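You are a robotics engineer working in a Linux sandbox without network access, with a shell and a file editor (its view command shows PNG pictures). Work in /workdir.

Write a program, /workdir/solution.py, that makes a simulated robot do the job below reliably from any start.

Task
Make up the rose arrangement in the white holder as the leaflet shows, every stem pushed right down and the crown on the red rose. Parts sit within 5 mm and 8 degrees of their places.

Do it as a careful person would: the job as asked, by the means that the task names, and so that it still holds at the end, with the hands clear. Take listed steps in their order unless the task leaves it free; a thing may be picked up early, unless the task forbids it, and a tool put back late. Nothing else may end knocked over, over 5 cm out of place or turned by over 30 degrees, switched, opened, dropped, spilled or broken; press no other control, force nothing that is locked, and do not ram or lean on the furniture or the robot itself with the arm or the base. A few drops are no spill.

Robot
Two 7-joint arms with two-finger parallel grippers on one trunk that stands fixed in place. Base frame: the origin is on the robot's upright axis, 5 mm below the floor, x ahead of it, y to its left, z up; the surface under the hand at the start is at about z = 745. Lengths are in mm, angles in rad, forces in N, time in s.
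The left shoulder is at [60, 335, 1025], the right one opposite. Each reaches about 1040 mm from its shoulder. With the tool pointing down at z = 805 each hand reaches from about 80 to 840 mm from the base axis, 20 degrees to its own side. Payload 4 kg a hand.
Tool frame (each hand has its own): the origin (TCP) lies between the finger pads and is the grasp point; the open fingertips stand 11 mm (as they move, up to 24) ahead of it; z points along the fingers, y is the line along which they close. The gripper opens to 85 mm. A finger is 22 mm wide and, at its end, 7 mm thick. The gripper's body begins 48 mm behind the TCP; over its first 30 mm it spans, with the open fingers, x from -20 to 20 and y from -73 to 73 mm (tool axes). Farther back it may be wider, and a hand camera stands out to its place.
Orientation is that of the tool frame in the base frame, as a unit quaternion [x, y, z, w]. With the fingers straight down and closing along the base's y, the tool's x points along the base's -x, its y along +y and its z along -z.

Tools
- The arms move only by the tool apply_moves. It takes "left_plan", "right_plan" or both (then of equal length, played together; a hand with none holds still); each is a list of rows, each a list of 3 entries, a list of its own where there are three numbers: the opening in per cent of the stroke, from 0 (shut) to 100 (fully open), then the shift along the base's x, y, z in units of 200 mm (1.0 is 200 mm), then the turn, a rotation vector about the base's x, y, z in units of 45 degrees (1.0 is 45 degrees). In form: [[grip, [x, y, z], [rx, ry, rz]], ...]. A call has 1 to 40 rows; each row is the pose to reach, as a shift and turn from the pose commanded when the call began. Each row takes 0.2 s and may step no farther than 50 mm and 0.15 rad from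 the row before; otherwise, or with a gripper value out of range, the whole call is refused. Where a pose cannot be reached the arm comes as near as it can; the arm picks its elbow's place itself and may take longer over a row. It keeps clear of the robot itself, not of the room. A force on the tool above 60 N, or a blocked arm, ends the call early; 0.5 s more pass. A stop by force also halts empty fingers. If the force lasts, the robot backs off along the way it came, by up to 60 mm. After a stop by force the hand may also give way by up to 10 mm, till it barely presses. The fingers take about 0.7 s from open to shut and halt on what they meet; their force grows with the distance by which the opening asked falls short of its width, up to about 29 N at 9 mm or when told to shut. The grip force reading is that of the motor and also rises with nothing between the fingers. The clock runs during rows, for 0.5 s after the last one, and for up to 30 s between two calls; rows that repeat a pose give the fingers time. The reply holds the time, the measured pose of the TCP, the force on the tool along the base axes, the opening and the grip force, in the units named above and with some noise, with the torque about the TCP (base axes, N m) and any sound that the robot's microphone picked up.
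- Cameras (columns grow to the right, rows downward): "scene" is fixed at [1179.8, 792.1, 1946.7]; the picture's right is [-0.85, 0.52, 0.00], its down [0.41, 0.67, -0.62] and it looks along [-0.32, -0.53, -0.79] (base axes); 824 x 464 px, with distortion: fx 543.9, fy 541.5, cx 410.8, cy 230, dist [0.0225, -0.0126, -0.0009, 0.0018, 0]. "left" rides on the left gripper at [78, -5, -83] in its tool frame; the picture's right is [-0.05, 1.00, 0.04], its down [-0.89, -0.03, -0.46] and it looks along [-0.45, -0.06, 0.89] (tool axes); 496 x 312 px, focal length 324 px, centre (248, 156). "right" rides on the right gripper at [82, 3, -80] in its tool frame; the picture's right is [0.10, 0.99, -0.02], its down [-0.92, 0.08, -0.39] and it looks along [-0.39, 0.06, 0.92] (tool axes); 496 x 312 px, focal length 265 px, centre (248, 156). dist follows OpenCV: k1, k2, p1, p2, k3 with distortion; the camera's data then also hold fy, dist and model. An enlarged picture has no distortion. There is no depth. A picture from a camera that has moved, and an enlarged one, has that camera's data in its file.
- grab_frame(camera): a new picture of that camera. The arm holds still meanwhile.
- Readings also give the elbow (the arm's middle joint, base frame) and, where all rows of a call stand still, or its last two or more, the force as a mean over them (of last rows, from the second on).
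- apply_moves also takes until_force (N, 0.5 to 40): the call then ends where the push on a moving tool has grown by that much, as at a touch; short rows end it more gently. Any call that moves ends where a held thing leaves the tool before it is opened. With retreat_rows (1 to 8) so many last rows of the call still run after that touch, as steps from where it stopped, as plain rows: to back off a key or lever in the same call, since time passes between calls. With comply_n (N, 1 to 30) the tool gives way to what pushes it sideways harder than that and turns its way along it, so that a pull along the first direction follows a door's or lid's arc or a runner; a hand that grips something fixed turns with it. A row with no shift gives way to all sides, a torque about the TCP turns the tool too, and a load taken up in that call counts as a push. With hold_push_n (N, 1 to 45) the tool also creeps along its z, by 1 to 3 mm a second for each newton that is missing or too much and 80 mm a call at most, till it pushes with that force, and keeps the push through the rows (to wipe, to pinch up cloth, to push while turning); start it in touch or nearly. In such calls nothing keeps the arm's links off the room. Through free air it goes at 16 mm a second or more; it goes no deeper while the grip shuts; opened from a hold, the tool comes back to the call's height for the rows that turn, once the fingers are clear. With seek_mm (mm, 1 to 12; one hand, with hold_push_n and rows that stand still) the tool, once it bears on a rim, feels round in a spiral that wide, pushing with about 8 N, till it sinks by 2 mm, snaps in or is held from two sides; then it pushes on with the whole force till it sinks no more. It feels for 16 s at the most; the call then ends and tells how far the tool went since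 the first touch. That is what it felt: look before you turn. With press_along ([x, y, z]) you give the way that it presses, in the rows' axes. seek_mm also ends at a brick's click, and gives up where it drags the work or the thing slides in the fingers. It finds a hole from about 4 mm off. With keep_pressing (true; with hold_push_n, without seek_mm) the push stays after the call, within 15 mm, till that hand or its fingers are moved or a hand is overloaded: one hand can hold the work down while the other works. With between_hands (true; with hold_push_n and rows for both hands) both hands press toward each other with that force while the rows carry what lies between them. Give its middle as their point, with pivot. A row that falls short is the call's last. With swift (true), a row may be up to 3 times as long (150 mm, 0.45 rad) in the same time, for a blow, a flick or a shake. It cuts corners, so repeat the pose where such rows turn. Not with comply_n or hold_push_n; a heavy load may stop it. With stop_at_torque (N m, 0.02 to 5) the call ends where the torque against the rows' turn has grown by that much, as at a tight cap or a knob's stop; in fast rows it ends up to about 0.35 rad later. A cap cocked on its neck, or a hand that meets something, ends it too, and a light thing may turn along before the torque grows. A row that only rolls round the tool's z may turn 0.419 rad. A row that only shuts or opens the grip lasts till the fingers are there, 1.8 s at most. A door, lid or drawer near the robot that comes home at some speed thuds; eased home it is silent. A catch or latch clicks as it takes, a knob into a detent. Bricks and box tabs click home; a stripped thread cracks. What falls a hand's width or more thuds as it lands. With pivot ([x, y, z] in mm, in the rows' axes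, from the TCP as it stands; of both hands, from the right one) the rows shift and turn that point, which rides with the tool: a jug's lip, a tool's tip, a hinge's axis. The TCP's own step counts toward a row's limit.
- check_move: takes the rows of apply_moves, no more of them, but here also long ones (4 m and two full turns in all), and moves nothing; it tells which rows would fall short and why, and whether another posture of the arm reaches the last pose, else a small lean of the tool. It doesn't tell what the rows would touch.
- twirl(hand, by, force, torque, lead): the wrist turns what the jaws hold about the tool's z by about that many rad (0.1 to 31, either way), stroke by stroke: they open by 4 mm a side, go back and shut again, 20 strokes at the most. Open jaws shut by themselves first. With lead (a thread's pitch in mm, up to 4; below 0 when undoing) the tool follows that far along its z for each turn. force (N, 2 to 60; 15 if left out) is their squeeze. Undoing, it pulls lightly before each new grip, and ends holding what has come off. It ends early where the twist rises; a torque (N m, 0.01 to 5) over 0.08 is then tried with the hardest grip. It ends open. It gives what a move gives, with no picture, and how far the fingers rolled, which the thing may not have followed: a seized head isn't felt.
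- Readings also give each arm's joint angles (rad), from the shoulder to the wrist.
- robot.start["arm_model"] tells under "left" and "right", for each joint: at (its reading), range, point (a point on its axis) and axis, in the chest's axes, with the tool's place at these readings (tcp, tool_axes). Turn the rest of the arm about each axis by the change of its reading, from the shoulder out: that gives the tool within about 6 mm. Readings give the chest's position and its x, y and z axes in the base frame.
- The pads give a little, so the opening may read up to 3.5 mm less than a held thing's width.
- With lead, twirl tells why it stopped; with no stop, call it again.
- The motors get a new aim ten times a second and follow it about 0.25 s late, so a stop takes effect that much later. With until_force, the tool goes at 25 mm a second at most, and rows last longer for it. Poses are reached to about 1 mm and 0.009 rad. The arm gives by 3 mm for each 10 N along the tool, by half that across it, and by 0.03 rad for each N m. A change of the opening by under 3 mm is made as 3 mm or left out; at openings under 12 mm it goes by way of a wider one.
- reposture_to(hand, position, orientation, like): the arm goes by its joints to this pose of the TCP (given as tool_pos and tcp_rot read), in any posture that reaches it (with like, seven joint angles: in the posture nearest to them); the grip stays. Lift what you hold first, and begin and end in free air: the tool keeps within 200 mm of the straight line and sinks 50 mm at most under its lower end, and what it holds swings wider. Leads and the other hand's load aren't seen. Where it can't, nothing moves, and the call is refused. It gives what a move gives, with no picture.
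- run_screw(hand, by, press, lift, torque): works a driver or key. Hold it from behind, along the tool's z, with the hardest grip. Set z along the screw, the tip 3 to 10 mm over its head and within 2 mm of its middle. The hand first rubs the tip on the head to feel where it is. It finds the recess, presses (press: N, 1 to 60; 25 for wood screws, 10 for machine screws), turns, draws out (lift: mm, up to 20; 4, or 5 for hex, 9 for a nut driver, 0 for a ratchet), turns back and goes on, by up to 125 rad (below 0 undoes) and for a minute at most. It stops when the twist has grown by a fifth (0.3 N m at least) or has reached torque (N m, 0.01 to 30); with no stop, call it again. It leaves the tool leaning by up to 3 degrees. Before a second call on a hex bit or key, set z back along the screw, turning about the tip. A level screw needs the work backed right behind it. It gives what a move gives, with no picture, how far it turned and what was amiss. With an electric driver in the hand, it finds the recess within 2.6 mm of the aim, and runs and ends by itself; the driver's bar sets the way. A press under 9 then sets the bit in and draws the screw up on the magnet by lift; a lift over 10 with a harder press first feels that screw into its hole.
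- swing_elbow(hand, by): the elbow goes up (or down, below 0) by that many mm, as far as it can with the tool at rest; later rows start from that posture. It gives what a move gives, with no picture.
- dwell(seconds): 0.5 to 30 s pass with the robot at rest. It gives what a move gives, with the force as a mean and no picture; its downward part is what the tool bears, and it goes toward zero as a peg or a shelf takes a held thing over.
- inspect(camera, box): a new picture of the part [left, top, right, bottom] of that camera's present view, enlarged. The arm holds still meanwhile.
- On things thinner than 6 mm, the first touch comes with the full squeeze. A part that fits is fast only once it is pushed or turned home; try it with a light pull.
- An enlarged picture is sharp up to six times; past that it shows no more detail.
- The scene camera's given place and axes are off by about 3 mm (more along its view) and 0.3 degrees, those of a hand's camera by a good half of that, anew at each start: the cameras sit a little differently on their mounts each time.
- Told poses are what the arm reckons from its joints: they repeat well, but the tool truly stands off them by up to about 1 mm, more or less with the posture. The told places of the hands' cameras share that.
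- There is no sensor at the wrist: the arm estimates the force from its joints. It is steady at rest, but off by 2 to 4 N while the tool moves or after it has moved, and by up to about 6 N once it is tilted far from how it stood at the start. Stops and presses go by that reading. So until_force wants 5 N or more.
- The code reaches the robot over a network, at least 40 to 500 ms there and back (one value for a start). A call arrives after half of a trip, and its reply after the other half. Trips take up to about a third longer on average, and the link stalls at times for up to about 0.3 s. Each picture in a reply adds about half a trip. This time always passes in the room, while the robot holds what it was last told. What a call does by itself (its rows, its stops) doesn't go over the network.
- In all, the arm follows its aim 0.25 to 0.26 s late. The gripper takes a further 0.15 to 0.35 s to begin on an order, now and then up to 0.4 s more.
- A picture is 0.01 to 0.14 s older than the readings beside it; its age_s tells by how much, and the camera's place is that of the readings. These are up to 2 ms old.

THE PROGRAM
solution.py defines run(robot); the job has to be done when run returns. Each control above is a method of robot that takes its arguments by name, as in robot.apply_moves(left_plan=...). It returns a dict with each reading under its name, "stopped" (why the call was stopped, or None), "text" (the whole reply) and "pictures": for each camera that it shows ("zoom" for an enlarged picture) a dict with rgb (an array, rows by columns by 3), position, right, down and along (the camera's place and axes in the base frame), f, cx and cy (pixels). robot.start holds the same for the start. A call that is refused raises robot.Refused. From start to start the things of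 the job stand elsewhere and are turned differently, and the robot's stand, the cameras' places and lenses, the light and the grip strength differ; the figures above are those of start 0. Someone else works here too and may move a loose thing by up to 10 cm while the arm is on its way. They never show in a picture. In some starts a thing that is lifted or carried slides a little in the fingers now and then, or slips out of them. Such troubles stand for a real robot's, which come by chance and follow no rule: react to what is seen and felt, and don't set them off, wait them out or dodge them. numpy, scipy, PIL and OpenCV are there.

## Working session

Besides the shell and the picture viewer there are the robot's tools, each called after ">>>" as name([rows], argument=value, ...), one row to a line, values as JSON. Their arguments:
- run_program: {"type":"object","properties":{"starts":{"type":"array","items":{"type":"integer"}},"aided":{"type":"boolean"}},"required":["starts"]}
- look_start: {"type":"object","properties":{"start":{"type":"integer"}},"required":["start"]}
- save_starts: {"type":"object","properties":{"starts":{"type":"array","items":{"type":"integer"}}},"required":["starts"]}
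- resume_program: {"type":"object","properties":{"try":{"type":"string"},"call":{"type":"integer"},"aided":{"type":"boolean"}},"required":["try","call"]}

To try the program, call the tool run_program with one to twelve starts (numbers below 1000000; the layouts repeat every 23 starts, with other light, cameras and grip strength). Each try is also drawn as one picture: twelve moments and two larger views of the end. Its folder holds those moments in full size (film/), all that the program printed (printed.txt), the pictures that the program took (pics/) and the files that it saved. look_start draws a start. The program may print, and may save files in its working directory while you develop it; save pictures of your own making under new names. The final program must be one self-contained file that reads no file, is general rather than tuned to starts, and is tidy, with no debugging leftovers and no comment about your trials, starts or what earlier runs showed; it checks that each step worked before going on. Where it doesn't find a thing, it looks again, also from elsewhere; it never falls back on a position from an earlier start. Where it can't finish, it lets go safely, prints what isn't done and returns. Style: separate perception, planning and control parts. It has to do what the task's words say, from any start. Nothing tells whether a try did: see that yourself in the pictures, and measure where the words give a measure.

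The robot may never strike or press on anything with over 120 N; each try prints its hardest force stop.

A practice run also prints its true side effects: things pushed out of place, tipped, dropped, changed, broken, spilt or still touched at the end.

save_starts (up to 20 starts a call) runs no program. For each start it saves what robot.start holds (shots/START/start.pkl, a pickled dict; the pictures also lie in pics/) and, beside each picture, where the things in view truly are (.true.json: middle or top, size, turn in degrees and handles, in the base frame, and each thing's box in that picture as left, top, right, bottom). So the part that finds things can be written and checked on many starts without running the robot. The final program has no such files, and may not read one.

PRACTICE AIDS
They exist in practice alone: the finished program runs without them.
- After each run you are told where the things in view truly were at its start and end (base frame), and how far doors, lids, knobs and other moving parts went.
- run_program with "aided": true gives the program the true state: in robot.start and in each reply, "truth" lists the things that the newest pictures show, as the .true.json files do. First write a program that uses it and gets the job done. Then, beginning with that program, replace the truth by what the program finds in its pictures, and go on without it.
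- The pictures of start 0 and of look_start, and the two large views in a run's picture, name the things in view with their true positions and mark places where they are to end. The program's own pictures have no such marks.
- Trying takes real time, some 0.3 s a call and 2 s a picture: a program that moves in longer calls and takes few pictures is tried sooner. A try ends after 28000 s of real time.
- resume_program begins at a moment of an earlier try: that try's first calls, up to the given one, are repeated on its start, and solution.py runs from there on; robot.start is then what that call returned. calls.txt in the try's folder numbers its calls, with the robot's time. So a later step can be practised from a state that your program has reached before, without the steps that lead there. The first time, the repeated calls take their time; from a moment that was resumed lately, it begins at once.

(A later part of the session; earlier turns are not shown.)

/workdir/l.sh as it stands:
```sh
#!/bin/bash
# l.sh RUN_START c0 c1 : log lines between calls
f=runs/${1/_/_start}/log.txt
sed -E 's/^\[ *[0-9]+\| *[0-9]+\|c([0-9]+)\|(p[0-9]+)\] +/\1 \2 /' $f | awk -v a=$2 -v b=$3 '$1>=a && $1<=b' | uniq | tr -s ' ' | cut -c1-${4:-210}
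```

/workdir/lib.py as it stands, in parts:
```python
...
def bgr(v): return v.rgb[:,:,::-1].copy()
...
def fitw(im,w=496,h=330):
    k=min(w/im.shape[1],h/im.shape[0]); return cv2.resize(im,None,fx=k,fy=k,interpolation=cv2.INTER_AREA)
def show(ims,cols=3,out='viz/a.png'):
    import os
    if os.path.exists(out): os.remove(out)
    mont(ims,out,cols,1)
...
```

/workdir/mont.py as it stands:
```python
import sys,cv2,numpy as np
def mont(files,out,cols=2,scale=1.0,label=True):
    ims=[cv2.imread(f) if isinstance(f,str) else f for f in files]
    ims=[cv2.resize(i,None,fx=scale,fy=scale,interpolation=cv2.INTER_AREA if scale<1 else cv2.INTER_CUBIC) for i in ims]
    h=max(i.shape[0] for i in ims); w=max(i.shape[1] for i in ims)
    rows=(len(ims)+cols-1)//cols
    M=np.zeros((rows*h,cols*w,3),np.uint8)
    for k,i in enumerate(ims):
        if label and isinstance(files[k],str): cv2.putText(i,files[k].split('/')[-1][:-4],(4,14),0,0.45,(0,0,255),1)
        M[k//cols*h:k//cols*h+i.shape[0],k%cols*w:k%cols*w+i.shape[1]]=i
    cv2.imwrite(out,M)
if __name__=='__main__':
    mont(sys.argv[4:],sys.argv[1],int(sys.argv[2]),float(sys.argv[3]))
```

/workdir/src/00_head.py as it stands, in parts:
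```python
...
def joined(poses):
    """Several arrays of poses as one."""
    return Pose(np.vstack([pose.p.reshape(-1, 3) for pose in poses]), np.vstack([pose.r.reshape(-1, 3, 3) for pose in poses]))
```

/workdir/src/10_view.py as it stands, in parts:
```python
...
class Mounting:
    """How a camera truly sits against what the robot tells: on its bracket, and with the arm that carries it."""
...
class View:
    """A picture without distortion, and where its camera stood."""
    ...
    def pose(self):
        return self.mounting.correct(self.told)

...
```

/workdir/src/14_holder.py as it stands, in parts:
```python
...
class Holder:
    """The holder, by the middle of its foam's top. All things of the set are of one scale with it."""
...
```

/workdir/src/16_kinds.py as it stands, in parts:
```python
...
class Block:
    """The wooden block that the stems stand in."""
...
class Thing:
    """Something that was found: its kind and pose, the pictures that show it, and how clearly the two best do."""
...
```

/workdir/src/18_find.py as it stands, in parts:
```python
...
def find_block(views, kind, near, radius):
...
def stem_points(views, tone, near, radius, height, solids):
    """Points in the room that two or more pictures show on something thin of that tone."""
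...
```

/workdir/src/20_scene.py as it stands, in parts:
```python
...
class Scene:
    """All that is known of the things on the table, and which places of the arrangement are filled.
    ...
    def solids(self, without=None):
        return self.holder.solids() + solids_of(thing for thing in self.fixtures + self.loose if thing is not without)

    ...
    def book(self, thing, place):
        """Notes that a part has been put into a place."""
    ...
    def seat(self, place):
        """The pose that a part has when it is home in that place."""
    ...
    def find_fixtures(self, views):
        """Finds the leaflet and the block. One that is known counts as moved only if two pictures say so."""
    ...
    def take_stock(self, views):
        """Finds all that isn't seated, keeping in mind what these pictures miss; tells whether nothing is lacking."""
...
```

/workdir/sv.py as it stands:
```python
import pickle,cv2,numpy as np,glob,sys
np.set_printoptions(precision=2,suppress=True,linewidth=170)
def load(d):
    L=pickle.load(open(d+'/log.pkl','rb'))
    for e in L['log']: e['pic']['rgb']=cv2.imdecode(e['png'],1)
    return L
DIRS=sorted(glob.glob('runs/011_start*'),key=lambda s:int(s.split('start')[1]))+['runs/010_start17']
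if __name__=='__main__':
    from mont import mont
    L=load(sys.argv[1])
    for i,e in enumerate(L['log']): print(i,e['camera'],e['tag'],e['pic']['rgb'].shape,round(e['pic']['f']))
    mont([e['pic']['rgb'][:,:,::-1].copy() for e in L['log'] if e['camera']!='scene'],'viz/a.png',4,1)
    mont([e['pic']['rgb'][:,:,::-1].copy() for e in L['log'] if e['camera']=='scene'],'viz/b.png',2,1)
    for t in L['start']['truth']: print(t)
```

```bash
cd /workdir && cat runs/029_start131/printed.txt | tail -5 | cut -c1-300; tail -14 runs/029_start131/calls.txt; ./l.sh 029_131 400 500 170 | head -40; ls runs/029_start131/pics | tail -24 | tr '\n' ' '; cat src/12_fit.py | sed -n 1,63p; grep -n "def thinned" -A6 src/00_head.py; sed -n 1,25p src/00_head.py
```

```text
486 876.6 s inspect
487 880.2 s reposture_to
488 883.4 s reposture_to
489 883.5 s grab_frame
490 889.1 s reposture_to
491 889.2 s grab_frame
492 893.9 s reposture_to
493 894.1 s grab_frame
494 897.3 s reposture_to
495 897.4 s grab_frame
496 900.2 s reposture_to
497 900.3 s grab_frame
498 903.6 s reposture_to
499 903.7 s grab_frame
401 p98 seat ((np.float64(-36.31147834042312), np.float64(-87.45440558045568), np.float64(5.9325795598437745)), 0)
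409 p98 push left 2.9 F [-0.2 -0.3 4.5] w 4.7
429 p105 stock True 7 lea(956,326,1005 t0|75/67) blo(579,120,748 t0|79/53) cro(394,497,759 t0|66/64) but^(676,80,873 t3|67/60) but^(510,186,873 t0|62/48)
429 p105 PICK left but^(510,186,873 t0|62/48) cost 0.8 lean 10 w23 direct True
434 p106 again but^(511,186,873 t0|61/48) 0.47 moved [ 0.6 -0.2 0. ] ERR [ 0.8 -0.7 -0.3] tilt 0.9/0 yaw 0
438 p106 shut 5.0
440 p106 seat (8, 0.6)
444 p108 held 2 True 0.9/0.2 tip moved [-0.5 0.2 -0.6] swung 0.3 ERR [-0.3 -0.6 -0.5] tilt 0.3/0 yaw 1
444 p108 seat (8, 0.6)
450 p110 holder True [584.7 477.4 850.6] 26.1 ([584.0, 477.0], -94.0)
454 p110 push left 0.8 F [-0.1 1.3 0.5] w 5.0
460 p112 holder True [583.6 476.4 850.6] 26.1 ([584.0, 477.0], -94.0)
460 p112 CHECK butterfly 8 True but^(548,423,925 t1|78/73) None flaws -0.5 3.0 2.6 ERR [-0.7 -0.8 -1.5] tilt 1.7/1 yaw -1 | seat ERR [-1.6 -2. -1. ] tilt 0.0/1 yaw 1
460 p112 PICK right but^(676,80,873 t3|67/60) cost 25.3 lean 19 w23 direct False
468 p113 again but^(677,79,873 t4|65/60) 0.57 moved [ 0.8 -1.1 -0.4] ERR [-2.4 1.2 -0.6] tilt 4.1/4 yaw 2
472 p113 shut 5.0
474 p113 seat ((np.float64(-36.31147834042312), np.float64(-87.45440558045568), np.float64(5.9325795598437745)), 0)
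478 p115 held 2 True 1.6/0.3 tip moved [-0.3 -0.2 -1.4] swung 1.1 ERR [ 0.5 -0.2 0.4] tilt 1.2/1 yaw 1
478 p115 seat ((np.float64(36.31147834042312), np.float64(40.91434179202605), np.float64(5.9325795598437745)), 0)
479 p115 STOP stopped (right hand): the held thing left the tool; the commanded pose is now the measured one []
479 p115 ! Trouble the butterfly has slipped out of the right hand
479 p115 Setback: the butterfly has slipped out of the right hand.
480 p115 STOP None [('heard', 'thud, thud')]
483 p117 holder True [584.2 477. 850.6] 26.1 ([584.0, 477.0], -94.0)
519_zoom.json 519_zoom.png 528_right.json 528_right.png 529_zoom.json 529_zoom.png 534_right.json 534_right.png 535_zoom.json 535_zoom.png 538_zoom.json 538_zoom.png 541_left.json 541_left.png 543_left.json 543_left.png 545_left.json 545_left.png 547_left.json 547_left.png 549_left.json 549_left.png 551_left.json 551_left.png 

# ---------------------------------------------------------------- Perception: fitting shapes to pictures

def soft(contrast, half):
    """A contrast squeezed to between -1 and 1; what lies outside the picture counts for nothing."""
    return np.nan_to_num(contrast / (np.abs(contrast) + half))


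def climb(score, pose, shift, swing, pivot=0.0, rounds=14):
    """The pose of highest score near a given one. Shift and swing spread the search along and about the base axes."""
    random = np.random.default_rng(0)
    spread = np.diag(np.r_[np.broadcast_to(shift, 3), np.broadcast_to(swing, 3)] ** 2.0)
    mean, anchor = np.zeros(6), pose.point(0, 0, pivot)

    def moved(steps):
        axes = turn(steps[..., 3:]) @ pose.r
        return Pose(anchor + steps[..., :3] - pivot * axes[..., 2], axes)

    for _ in range(rounds):
        steps = random.multivariate_normal(np.zeros(6), spread, 120, check_valid="ignore")
        steps[0] = 0
        best = steps[np.argsort(-score(moved(mean + steps)))[:14]]
        weights = np.log(15 / np.arange(1, 15))
        mean = mean + weights @ best / weights.sum()
        spread = 0.25 * spread + 0.6 * (best.T * weights) @ best / weights.sum()
    return moved(mean)


def support(match, views, poses):
    """How well each picture bears out each pose, (view, pose); a picture in which the thing is hidden says nothing."""
    return np.array([np.maximum(match(view, poses), 0) for view in views]).reshape(len(views), len(poses.p))


def facing(view, poses, height):
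    """The poses turned about their z till their x points to the camera, and the cosine of z to the line of sight."""
    sight = unit(view.pose.p - poses.point(0, 0, height))
    return Pose(poses.p, axes_from(poses.z, sight + 1e-6)), dot(sight, poses.z)


def outline(view, poses, section, count=16):
    """Points round the outline of a convex solid of revolution as a camera sees it, and their outward normals."""
    poses, cosine = facing(view, poses, section[:, 1].mean())
    sine, angles = np.sqrt(1 - np.minimum(cosine ** 2, 1))[:, None], circle(count) + np.pi / count
    normals = np.stack(np.broadcast_arrays(-cosine[:, None] * np.cos(angles), np.sin(angles), sine * np.cos(angles)), axis=-1)
    level = normals * [1, 1, 0]
    corner = section[np.argmax(np.stack([norm(level), normals[..., 2]], axis=-1) @ section.T, axis=-1)]
    return poses.place(corner[..., :1] * unit(level) + corner[..., 1:] * UP), normals @ np.swapaxes(poses.r, -1, -2)


def upright(places, yaws=(0.0,)):
    """Poses that stand at each of the places with each of the turns."""
    return Pose(np.repeat(places, len(yaws), axis=0), np.tile(turn(np.outer(yaws, UP)), (len(places), 1, 1)))


def thinned(points, cell):
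    """One of the points in each cell of a grid."""
    return points[np.unique(np.floor(points / cell), axis=0, return_index=True)[1]]


def grid_around(middle, radius, step):
    offsets = np.mgrid[-radius:radius + 1:step, -radius:radius + 1:step, 0:1].reshape(3, -1).T
    return middle + offsets[norm(offsets) <= radius]
"""Makes up the rose arrangement in the leaflet's order: frill, ring of cream roses, red rose, butterflies, crown.

Perception fits models of the parts to the pictures of all three cameras. Planning chooses viewpoints, grasps and
routes among what perception has found. Control moves the arms, and checks each step by eye and by touch.
Lengths are in mm and angles in rad, in the base frame, unless said otherwise.
"""

import copy
from collections import Counter
from contextlib import contextmanager, suppress
from dataclasses import dataclass
from functools import cached_property, partial
from itertools import product

import cv2
import numpy as np
from scipy import ndimage
from scipy.optimize import least_squares
from scipy.sparse.csgraph import dijkstra
from scipy.spatial import ConvexHull
from scipy.spatial.transform import Rotation

HANDS = ("left", "right")
UP = np.array([0.0, 0.0, 1.0])
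USUAL_TABLE = 745.0  # only to aim the first looks; the true height is measured
```

```bash
cd /workdir && cat lib.py | head -60; cat runs/029_start131/pics/551_left.json | head -c 600; echo; cat src/62_cameras.py; sed -n 1,113p src/10_view.py
```

```text
import glob as _g
for _f in sorted(_g.glob('/workdir/src/*.py')): exec(compile(open(_f).read(),_f,'exec'))
from sv import load,DIRS
from mont import mont
import sys,time,pickle
def views_of(L):
    M={n:Mounting() for n in HANDS+('scene',)}
    V=[]
    for e in L['log']:
        v=View(e['pic'],M[e['camera']],abs(e['pic']['f']-L['start']['pictures'][e['camera']]['f'])>1); v.tag=e['tag']; v.rd=e['rd']; v.camera=e['camera']; V.append(v)
    return V,M
def truth(L,n): return [t for t in L['start']['truth'] if n in t['name']]
def bgr(v): return v.rgb[:,:,::-1].copy()
def grey(m): return cv2.cvtColor((np.clip(np.nan_to_num(m),0,1)*255).astype(np.uint8),cv2.COLOR_GRAY2BGR)
def survey(d):
    L=load(d); V,M=views_of(L); ho=truth(L,'holder')[0]
    H=Holder(np.array([*ho['centre'][:2],844.])+[15,-15,0]); S=[]
    for v in V:
        if v.project(H.top)[1]<1.2 or not v.shows(H.top): continue
        s=Sighting(v,H,45,0.1 if S else np.pi/3)
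        if len(s.numbers)>=6: S.append(s); H.top,H.yaw=s.top,s.yaw
    calibrate(H,S,M); return L,V,H
def dots(im,v,pts,c=(0,0,255),r=1,k=1):
    for p in v.project(np.reshape(pts,(-1,3)))[0]:
        if np.abs(p).max()<5000: cv2.circle(im,tuple(((p*k+(k-1)/2)*16).round().astype(int)),int(r*16),c,-1,cv2.LINE_AA,4)
def draw(v,things,k=1):
    im=cv2.resize(bgr(v),None,fx=k,fy=k,interpolation=cv2.INTER_CUBIC)
    for t in things:
        if t is None: continue
        for s in t.solids():
            if isinstance(s,Lathe):
                if isinstance(t.kind,Frill): dots(im,v,t.pose.place(t.kind.radius*heading(circle(40))+t.kind.middle*UP),(0,0,255),1,k)
                else: dots(im,v,outline(v,s.pose[None],s.section,24)[0],(255,0,0) if 'red' in t.kind.name else (0,0,255),1,k)
            elif isinstance(s,Rod): dots(im,v,np.linspace(s.a,s.b,4),(255,0,255),1,k)
            else: dots(im,v,s.pose.place(np.array(np.meshgrid(*[[-1,1]]*3)).reshape(3,-1).T*s.half),(255,0,0),1.5,k)
    return im
def compare(L,things):
    T=[t for t in L['start']['truth'] if 'holder' not in t['name'] and any(w in t['name'] for w in ('rose','butterfly','crown','frill','stem block'))]; out=[]
    for t in things:
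        if t is None: out.append('NONE'); continue
        if t.kind.name=='leaflet': continue
        c=t.pose.point(0,0,t.kind.half[2] if t.kind.name=='block' else t.kind.length/2); C=[x for x in T if t.kind.name.split()[0] in x['name']]
        x=min(C,key=lambda x:norm(x['centre']-c)) if C else None
        if x is None or norm(x['centre']-c)>15: out.append('EXTRA %s %s'%(t.kind.name,c.round())); continue
        T.remove(x); out.append('%s%.1f/%d'%(t.kind.name[:3],norm(x['centre']-c),np.degrees(angle_between(t.pose.z,UP))-x['tilt']))
    return ' '.join(out+['MISSING %s %s t%d'%(x['name'],x['centre'],x['tilt']) for x in T])
import io
class Run:
    """a logged run: .V views, .events(name) -> unpickled args"""
    def __init__(s,d):
        if not d.startswith('runs/'): d='runs/'+d.replace('_','_start')
        s.d=d; s.L=pickle.load(open(d+'/log.pkl','rb')); s.cache={}; s.M=s.un(s.L['mountings'])
        if not hasattr(s.M['left'],'casts'):
            for m in s.M.values(): m.casts={False:[],True:[]}
            f0={}
            for i,e in enumerate(s.L['log']):
                e['enlarged']=abs(f0.setdefault(e['camera'],e['pic']['f'])-e['pic']['f'])>1
                if i<30: s.view(i)
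    def view(s,i):
        if i not in s.cache:
{"position": [805.2, 490.8, 1109.9], "right": [0.4802, -0.7204, 0.5002], "down": [-0.8645, -0.4853, 0.131], "along": [0.1484, -0.4954, -0.8558], "f": 264.8, "cx": 248.0, "cy": 156.0, "age_s": 0.049}


class Cameras:
    """Takes pictures."""

    def __init__(self, robot, arms):
        self.robot, self.arms = robot, arms
        self.mountings = {hand: arms[hand].mounting for hand in HANDS} | {"scene": Mounting()}
        given = robot.start["pictures"]
        self.first = {name: self._view(given[name], name) if name in given else self.whole(name) for name in self.mountings}
        self.mounts = {hand: arms[hand].pose.inverse() @ self.first[hand].told for hand in HANDS}
        self.eye = self.first["scene"].told.p

    def _view(self, picture, camera, enlarged=False):
        return View(picture, self.mountings[camera], enlarged)

    def whole(self, camera):
        return self._view(self.robot.grab_frame(camera=camera)["pictures"][camera], camera)

    def close_up(self, camera, points, margin):
        """An enlarged picture that takes in the points and a margin (mm) round them."""
        lens = self.first[camera]
        told = self.arms[camera].pose @ self.mounts[camera] if camera in HANDS else lens.told
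        pixels, scale = lens.project(np.atleast_2d(points), lens.mounting.correct(told))
        low = np.clip((pixels - margin * scale[:, None]).min(axis=0), 0, lens.size - 40)
        high = np.clip((pixels + margin * scale[:, None]).max(axis=0), low + 40, lens.size)
        if np.max((high - low) / lens.size) > 0.9:
            return self.whole(camera)
        box = [int(value) for value in (*low, *high)]
        return self._view(self.robot.inspect(camera=camera, box=box)["pictures"]["zoom"], camera, True)


# ---------------------------------------------------------------- Perception: pictures

LIGHT, GREEN, WARM, RED = range(4)


class Mounting:
    """How a camera truly sits against what the robot tells: on its bracket, and with the arm that carries it."""

    def __init__(self):
        self.slip, self.drift = Pose(np.zeros(3), np.eye(3)), np.zeros(3)
        self.casts = {False: [], True: []}

    def correct(self, told):
        return told.shifted(self.drift) @ self.slip

    def colour_cast(self, rgb, enlarged):
        """How reddish and yellowish grey looks in a picture; never far from the camera's first pictures."""
        light, tints = log_colours(rgb[::2, ::2])
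        cast, earlier = np.zeros(2), self.casts[enlarged]
        for limit in (0.3, 0.12):
            grey = (norm(tints - cast) < limit) & (light > 4) & (rgb[::2, ::2].max(axis=2) < 248)
            if grey.mean() > 0.02:
                cast = np.median(tints[grey], axis=0)
        earlier.append(cast)
        usual = np.median(earlier[:7], axis=0)
        return cast if norm(cast - usual) < 0.06 else usual


def log_colours(rgb):
    """Log brightness, and the log ratios of red to green and of green to blue."""
    logs = np.log(cv2.GaussianBlur(rgb.astype(np.float32), (0, 0), 0.7) + 12)
    return logs[..., 1], -np.diff(logs, axis=2)


class View:
    """A picture without distortion, and where its camera stood."""

    def __init__(self, picture, mounting, enlarged=False):
        self.rgb, self.f = np.ascontiguousarray(picture["rgb"], np.uint8), picture["f"]
        self.centre = np.array([picture["cx"], picture["cy"]]) - 0.5
        if "dist" in picture:
            lens = np.array([[self.f, 0, self.centre[0]], [0, picture["fy"], self.centre[1]], [0, 0, 1]])
            plain = np.array([[self.f, 0, self.centre[0]], [0, self.f, self.centre[1]], [0, 0, 1]])
            self.rgb = cv2.undistort(self.rgb, lens, np.asarray(picture["dist"], float), None, plain)
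        axes = np.column_stack([picture["right"], picture["down"], picture["along"]])
        self.told = Pose(picture["position"], Rotation.from_matrix(axes).as_matrix())
        self.size = np.array(self.rgb.shape[1::-1])
        self.mounting, self.cast = mounting, mounting.colour_cast(self.rgb, enlarged)

    @property
    def pose(self):
        return self.mounting.correct(self.told)

    def project(self, points, pose=None):
        """Pixels of points, and how many pixels a millimetre makes there."""
        local = (pose or self.pose).local(points)
        scale = self.f / np.maximum(local[..., 2], 1e-3)
        return local[..., :2] * scale[..., None] + self.centre, scale

    def rays(self, pixels):
        flat = (np.asarray(pixels, float) - self.centre) / self.f
        return unit(np.concatenate([flat, np.ones(flat.shape[:-1] + (1,))], axis=-1)) @ self.pose.r.T

    def at_height(self, pixels, z):
        rays, eye = self.rays(pixels), self.pose.p
        return eye + rays * ((z - eye[2]) / np.minimum(rays[..., 2], -1e-3))[..., None]

    def shows(self, points, margin=0):
        pixels = self.project(points)[0]
        return np.all((pixels >= margin) & (pixels <= self.size - 1 - margin), axis=-1)

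    def sample(self, points, layer=None):
        """The tones, or another layer of the picture, at points (n, ..., 3); NaN outside the picture."""
        layer = self.tones if layer is None else layer
        pixels = np.clip(self.project(points)[0], -9, 9999).astype(np.float32).reshape(len(points), -1, 2)
        values = cv2.remap(layer, pixels, None, cv2.INTER_LINEAR, borderValue=(np.nan,) * 4)
        return values.reshape(points.shape[:-1] + layer.shape[2:])

    @cached_property
    def tones(self):
        """Log brightness and how green, warm (wood, gold) and red each pixel is, with the colour cast taken out."""
        light, tints = log_colours(self.rgb)
        reddish, yellowish = np.moveaxis(tints - self.cast, 2, 0)
        red = np.maximum(reddish - np.maximum(yellowish, 0) - 0.1, 0)
        green = np.maximum(-reddish - np.maximum(-yellowish, 0), 0)
        warm = np.maximum(reddish + yellowish, 0) * ramp(red, 0.3, 0.1)
        return np.dstack([light, green, warm, red]).astype(np.float32)

    def copy(self):
        twin = copy.copy(self)
        twin.tones = self.tones.copy()
        return twin

    def erase(self, tone, points, radius):
        """Takes a tone out round points that have been accounted for."""
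        mask = np.zeros(self.tones.shape[:2], np.uint8)
        for pixel, scale in zip(*self.project(points[self.shows(points, -20)])):
            cv2.circle(mask, (round(pixel[0]), round(pixel[1])), int(radius * scale) + 1, 1, -1)
        self.tones[mask > 0, tone] = 0


def blobs(mask):
    """The pixels (column, row) of each connected part of a mask."""
    labels = ndimage.label(mask, np.ones((3, 3)))[0]
    for number, box in enumerate(ndimage.find_objects(labels), 1):
        yield (np.argwhere(labels[box] == number) + [box[0].start, box[1].start])[:, ::-1]


def disc(diameter):
    size = max(3, int(diameter) | 1)
    return cv2.getStructuringElement(cv2.MORPH_ELLIPSE, (size, size))
```

```bash
cd /workdir && cat > t_mem.py <<'E'
from lib import *
import json,resource
V=[]
for n in '538_zoom 541_left 543_left 545_left 547_left 549_left 551_left'.split():
    p=json.load(open('runs/029_start131/pics/%s.json'%n)); p['rgb']=cv2.imread('runs/029_start131/pics/%s.png'%n)[:,:,::-1]; V.append(View(p,Mounting()))
show([fitw(bgr(v),496,330) for v in V],4)
near=np.array([584,477,748.]); H=Holder(np.array([584,477,850.6]))
b=find_block(V,Block(1.03),near,520); S=H.solids()+b.solids()
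for tone in (WARM,GREEN):
    t=time.time(); P=stem_points(V,tone,near,670,150,S); print(len(P),time.time()-t,resource.getrusage(0).ru_maxrss//1024)
E
python3 t_mem.py
```

```text
Traceback (most recent call last):
  File "/workdir/t_mem.py", line 8, in <module>
    b=find_block(V,Block(1.03),near,520); S=H.solids()+b.solids()
                                                       ^^^^^^^^
AttributeError: 'NoneType' object has no attribute 'solids'
```

View /workdir/viz/a.png

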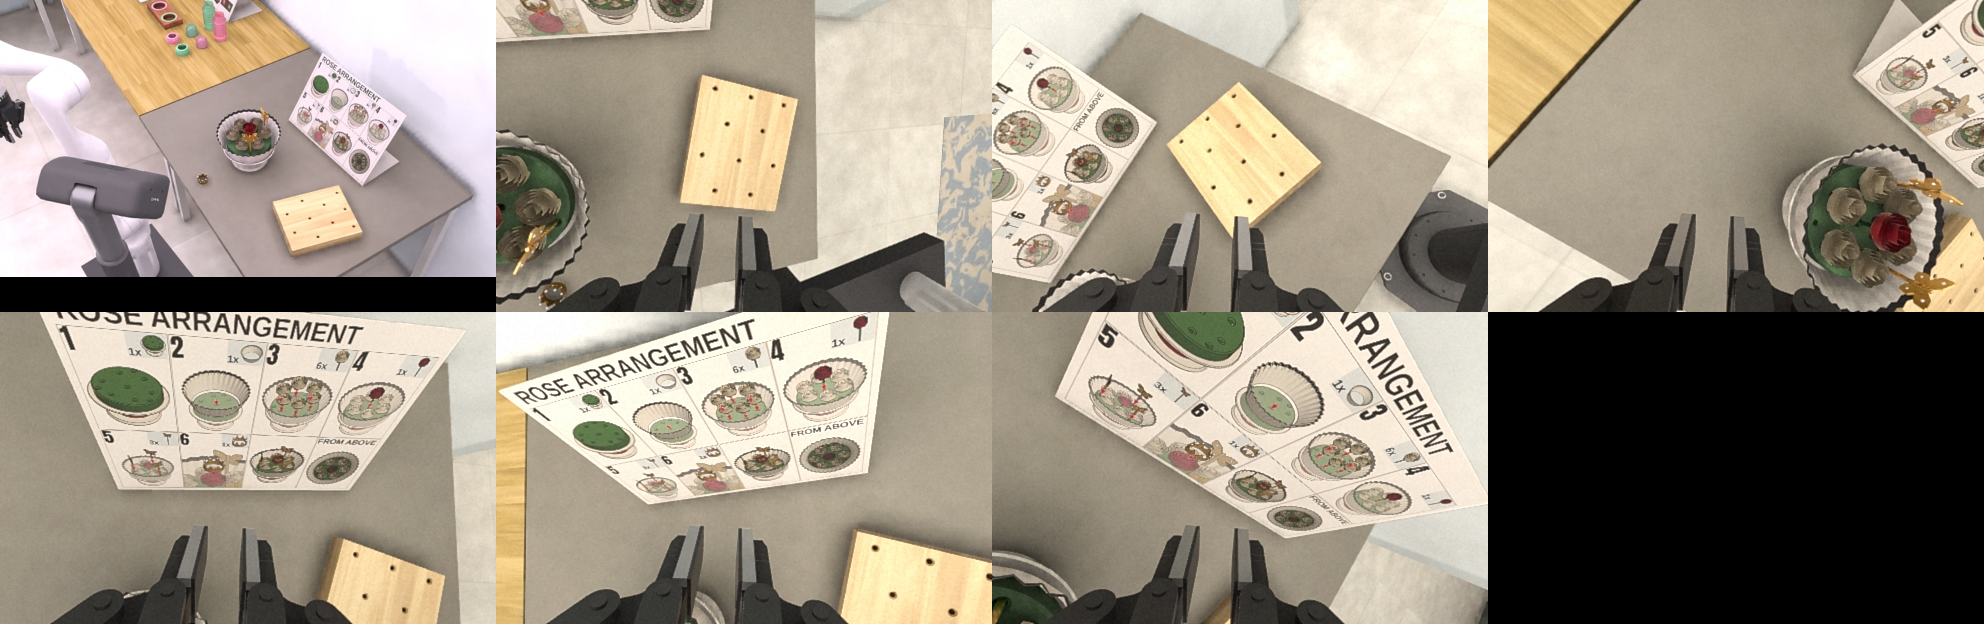

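```bash
cd /workdir && sed -i 's/^b=find_block.*/S=H.solids()/; s/^show.*//' t_mem.py && python3 t_mem.py; grep -m2 "stock" runs/029_start131/log.txt | cut -c1-140; grep -m1 calib runs/029_start131/log.txt; sed -n 140,245p src/16_kinds.py
```

```text
1839 0.147247314453125 139
307 0.04474353790283203 139
[  96|  87|c43|p20] stock True 8 lea(956,326,1005 t0|75/67) blo(579,120,748 t0|79/53) cre^(629,136,822 t2|88/73) cre^(555,130,821 t3|87/66) 
[ 757| 766|c429|p105] stock True 7 lea(956,326,1005 t0|75/67) blo(579,120,748 t0|79/53) cro(394,497,759 t0|66/64) but^(676,80,873 t3|67/60) 
[  20|  27|c13|p7] calib 2 [583.6 474.6 848. ] 26.0 1.025 max 0.05
    def __init__(self, scale):
        self.length, self.middle, self.radius = scale * np.array([66.4, 63, 106])
        self.foot, self.slope = 81 * scale, np.radians(21)
        self.section = np.array([(0, 0), (self.foot + 3, 0), (self.radius + 3, self.length), (0, self.length)])

    def solids(self, pose):
        return [Lathe(pose, [*self.section[1:3], *(self.section[2:0:-1] - [6, 0])])]

    def match(self, view, poses, width=6.0):
        """Its rim is a black zigzag, between white pleats and whatever lies beyond."""
        ways = heading(circle(91))
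        rim = poses.place(self.radius * ways + self.middle * UP)
        normals = unit(np.cross(np.cross(UP, ways) @ np.swapaxes(poses.r, -1, -2), rim - view.pose.p))
        light = [view.sample(rim + side * normals)[..., LIGHT] for side in (-width, -width / 6, width / 6, width)]
        return 1.3 * soft(np.minimum(light[0], light[3]) - (light[1] + light[2]) / 2, 0.25).mean(axis=1)


class Block:
    """The wooden block that the stems stand in."""

    name, middle, stem = "block", 0.0, 0
    DEPTH = 32.2
    ROSE_HOLES = [(-35.5, -85.5), (35.5, -85.5), (-71, -22.6), (0, -22.6), (71, -22.6), (-35.5, 40), (35.5, 40)]
    PICK_HOLES = [(-69, 96.5), (0, 96.5), (69, 96.5)]

    def __init__(self, scale):
        self.half = scale * np.array([94.8, 113.8, 19])
        self.bottoms = scale * np.insert(self.ROSE_HOLES + self.PICK_HOLES, 2, 38 - self.DEPTH, axis=1)

    def solids(self, pose):
        return [Box(Pose(pose.point(0, 0, self.half[2]), pose.r), self.half)]

    def match(self, view, poses, width=3.0):
        normals = np.repeat(heading(circle(4)), 8, axis=0)
        foot = (normals + np.cross(UP, normals) * np.tile(np.linspace(-0.85, 0.85, 8), 4)[:, None]) * self.half
        foot, normals = poses.place(foot), normals @ np.swapaxes(poses.r, -1, -2)
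        edge = foot + 2 * self.half[2] * UP * (dot(normals, view.pose.p - foot) < 0)[..., None]
        step = soft((view.sample(edge - width * normals) - view.sample(edge + width * normals))[..., WARM], 0.15)
        mouths = poses.place(self.bottoms * [1, 1, 0] + 2 * self.half[2] * UP)
        around = view.sample(mouths[:, :, None] + 9 * heading(circle(4)))[..., LIGHT].min(axis=2)
        return step.mean(axis=1) + 0.5 * np.maximum(soft(around - view.sample(mouths)[..., LIGHT], 0.3), 0).mean(axis=1)


class Leaflet:
    """A folded board that stands like a tent. Its pose is in the middle of the ridge, with x from the print to the back."""

    name, middle, stem = "leaflet", 0.0, 0
    WIDTH, SPREAD = 1.575, 0.56
    PRINTS = [(0.138, 0.68, 0.085, GREEN, 1), (0.372, 0.11, 0.05, RED, 1), (0.862, 0.726, 0.02, RED, 1), (0.859, 0.218, 0.085, LIGHT, -1)]

    def __init__(self, table):
        self.table = table

    def solids(self, pose):
        height = pose.p[2] - self.table
        slants = [height * (side * self.SPREAD * pose.x - UP) for side in (-1, 1)]
        return [Box(Pose(pose.p + slant / 2, axes_from(slant, pose.y)), [self.WIDTH * height / 2 + 4, 6, norm(slant) / 2 + 4])
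                for slant in slants]

    def on_face(self, right, up):
        """Points of the print, given as shares of its width and height, for a leaflet 1 mm high."""
        right, up = np.broadcast_arrays(right, up)
        return np.stack([self.SPREAD * (up - 1), self.WIDTH * (0.5 - right), up - 1], axis=-1)

    def blank(self, views, pose):
        """Takes the print's green out of the pictures: the spots of the face that most of them show as green."""
        spots = pose.place((pose.p[2] - self.table) * self.on_face(*np.mgrid[0:1:120j, 0:1:90j]))
        greens = np.array([view.sample(spots, cv2.dilate(view.tones[..., GREEN], disc(3))) for view in views])
        printed = spots[np.sum(greens > 0.07, axis=0) > np.maximum(1, 0.45 * np.isfinite(greens).sum(axis=0))]
        for view in views:
            view.erase(GREEN, printed, 3)

    def match(self, view, poses):
        def tones(right, up):
            return view.sample(Pose(poses.p, (poses.p[:, 2, None, None] - self.table) * poses.r).place(self.on_face(right, up)))

        total, ring, run = 0, heading(circle(8)) * [1, 1.37, 0], np.linspace(0.08, 0.92, 8)
        for right, up, radius, tone, sign in self.PRINTS:
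            inside, outside = (tones(right + size * ring[:, 0], up + size * ring[:, 1]) for size in (0.6 * radius, radius + 0.03))
            total = total + 0.18 * soft(sign * (inside - outside)[..., tone], 0.15).mean(axis=1)
        for inner, outer in ((0.01, -0.015), (0.99, 1.015)):
            steps = np.hstack([tones(inner, run) - tones(outer, run), tones(run, inner) - tones(run, outer)])
            total = total + 0.2 * soft(steps[..., LIGHT], 0.15).mean(axis=1)
        return total


class Thing:
    """Something that was found: its kind and pose, the pictures that show it, and how clearly the two best do."""

    def __init__(self, kind, pose, views=(), seen=(0.0,)):
        self.kind, self.pose = kind, pose
        self.views = [view for view, merit in zip(views, seen) if merit > 0.3]
        self.best, self.second = np.sort(np.r_[0, 0, seen])[:-3:-1]
        self.clarity, self.stands = self.best + self.second, False

    middle = property(lambda self: self.pose.point(0, 0, self.kind.middle))

    def solids(self):
        return self.kind.solids(self.pose)

    def is_like(self, rival):
        return self.kind is rival.kind and norm(self.middle - rival.middle) < self.kind.radius


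def solids_of(things):
    return [solid for thing in things for solid in thing.solids()]
```

```bash
cd /workdir && cat > t_mem.py <<'E'
from lib import *
import json,resource,glob
M={n:Mounting() for n in ('left','right','scene')}
def ld(f):
    p=json.load(open(f[:-4]+'.json')); p['rgb']=cv2.imread(f)[:,:,::-1]; z='zoom' in f
    return View(p,M['scene' if p['position'][2]>1600 else 'right' if 'right' in f else 'left'],z)
F=sorted(glob.glob('runs/029_start131/pics/*.png')); V0=[ld(f) for f in F[:20]]; V=[ld(f) for f in F[-7:]]
H=Holder(np.array([584,477,850.6])); H.scale=1.025; H.yaw=np.radians(26); s=Scene(H); s.find_fixtures([v for v in V0 if v.f<600]); print(s.block.pose.p,s.leaflet.pose.p,[v.cast.round(2) for v in V])
s.book(Thing(s.frill,s.seat('frill')),'frill')
for k,ps in ((s.cream,Holder.RING),(s.red,[0]),(s.butterfly,[7,8])):
    for p in ps: s.book(Thing(k,s.seat(p)),p)
import lib; old=lib.fit; n=[0]; t=time.time()
def f(*a,**k):
    r=old(*a,**k); n[0]+=1; print(n[0],r.kind.name,r.middle.round(),round(r.best,2),round(r.second,2),len(joined([a[2]]).p),round(time.time()-t),resource.getrusage(0).ru_maxrss//1024,flush=True); return r
lib.fit=f
print(s.take_stock(V),[(x.kind.name,x.middle.round()) for x in s.loose])
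E
timeout 100 python3 t_mem.py | head -30
```

```text
Traceback (most recent call last):
  File "/workdir/t_mem.py", line 8, in <module>
    H=Holder(np.array([584,477,850.6])); H.scale=1.025; H.yaw=np.radians(26); s=Scene(H); s.find_fixtures([v for v in V0 if v.f<600]); print(s.block.pose.p,s.leaflet.pose.p,[v.cast.round(2) for v in V])
                                                                                                                                             ^^^^^^^^^^^^
AttributeError: 'NoneType' object has no attribute 'pose'
```

```bash
cd /workdir && sed -i 's/s.find_fixtures(\[v for v in V0 if v.f<600\]); print/s.find_fixtures([v for v in V0 if v.f<600]); print(s.block,s.table,[(int(v.f),v.cast.round(2).tolist(),v.sample(np.array([[579,120,790.]]))[0].round(2).tolist()) for v in V0[:10]+V]); s.block=s.block or fit(Block(1.025),V,upright(np.array([[579,120,748.]]),circle(36)),[3,3,0],[0,0,.03]); print/' t_mem.py && timeout 100 python3 t_mem.py | cut -c1-1800 | head -30
```

```text
None 748.715 [(264, [0.05999999865889549, 0.11999999731779099], [nan, nan, nan, nan]), (329, [0.019999999552965164, 0.019999999552965164], [nan, nan, nan, nan]), (639, [0.07000000029802322, -0.029999999329447746], [4.710000038146973, 0.0, 0.3199999928474426, 0.0]), (329, [0.03999999910593033, 0.05999999865889549], [4.460000038146973, 0.0, 0.0, 0.0]), (695, [0.05999999865889549, -0.0], [nan, nan, nan, nan]), (329, [0.03999999910593033, 0.05999999865889549], [nan, nan, nan, nan]), (699, [0.05999999865889549, -0.0], [nan, nan, nan, nan]), (494, [0.05999999865889549, -0.0], [nan, nan, nan, nan]), (494, [0.05999999865889549, -0.0], [nan, nan, nan, nan]), (264, [0.05999999865889549, 0.11999999731779099], [4.46999979019165, 0.0, 0.1599999964237213, 0.0]), (842, [0.07999999821186066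, -0.0], [5.489999771118164, 0.0, 0.2199999988079071, 0.0]), (264, [0.05000000074505806, 0.10000000149011612], [5.429999828338623, 0.0, 0.27000001072883606, 0.0]), (264, [0.05999999865889549, 0.10999999940395355], [5.460000038146973, 0.0, 0.25, 0.0]), (264, [0.05999999865889549, 0.11999999731779099], [5.420000076293945, 0.0, 0.23999999463558197, 0.0]), (264, [0.05999999865889549, 0.10999999940395355], [nan, nan, nan, nan]), (264, [0.05999999865889549, 0.11999999731779099], [nan, nan, nan, nan]), (264, [0.05999999865889549, 0.10000000149011612], [nan, nan, nan, nan])]
[579.26 119.23 748.  ] [ 955.52  326.5  1003.76] [array([ 0.08, -0.  ], dtype=float32), array([0.05, 0.1 ], dtype=float32), array([0.06, 0.11], dtype=float32), array([0.06, 0.12], dtype=float32), array([0.06, 0.11], dtype=float32), array([0.06, 0.12], dtype=float32), array([0.06, 0.1 ], dtype=float32)]
1 leaflet [ 954.  325. 1002.] 0.74 0.72 3120 1 187
2 block [554.  69. 749.] 0.31 0.31 10512 1 257
3 block [553.  54. 749.] 0.41 0.38 2 2 257
4 cream rose [512. 188. 822.] 0.35 0.32 49 2 257
5 red rose [515. 184. 847.] 0.0 0.0 49 2 257
6 butterfly [512. 182. 873.] 0.1 0.03 882 2 257
7 cream rose [484. 115. 822.] 0.31 0.22 49 2 257
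8 red rose [488. 116. 847.] 0.0 0.0 49 2 257
9 butterfly [486. 120. 873.] 0.13 0.07 882 3 257
10 cream rose [588. 194. 822.] 0.39 0.3 49 3 257
11 red rose [589. 194. 847.] 0.0 0.0 49 3 257
12 butterfly [589. 188. 872.] 0.15 0.03 882 3 257
13 cream rose [561. 126. 822.] 0.23 0.22 49 3 257
14 red rose [559. 127. 847.] 0.0 0.0 49 3 257
15 butterfly [552. 122. 873.] 0.09 0.05 882 4 257
16 cream rose [535.  62. 822.] 0.4 0.23 49 4 257
17 red rose [535.  59. 847.] 0.0 0.0 49 4 257
18 butterfly [528.  61. 873.] 0.06 0.0 882 4 257
19 cream rose [627. 139. 822.] 0.35 0.25 49 4 257
20 red rose [635. 136. 847.] 0.0 0.0 49 4 257
21 butterfly [628. 141. 873.] 0.16 0.06 882 5 257
22 cream rose [606.  67. 822.] 0.24 0.23 49 5 257
23 red rose [608.  69. 847.] 0.0 0.0 49 5 257
24 butterfly [602.  65. 873.] 0.09 0.05 882 5 257
25 butterfly [695. 149. 873.] 0.12 0.03 882 5 257
26 butterfly [667.  82. 873.] 0.14 0.07 882 6 257
27 butterfly [652.  12. 873.] 0.05 0.01 882 6 257
28 crown [849. 382. 759.] 0.37 0.25 1176 6 257
```

```bash
cd /workdir && timeout 100 python3 t_mem.py > /tmp/o.txt 2>&1; wc -l /tmp/o.txt; sed -n '31,40p' /tmp/o.txt | cut -c1-150; echo ...; tail -4 /tmp/o.txt | cut -c1-150
```

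```text
32 /tmp/o.txt
29 butterfly [841. 387. 873.] 0.39 0.32 2500 7 295
False []
...
27 butterfly [652.  12. 873.] 0.05 0.01 882 6 257
28 crown [849. 382. 759.] 0.37 0.25 1176 6 257
29 butterfly [841. 387. 873.] 0.39 0.32 2500 7 295
False []
```

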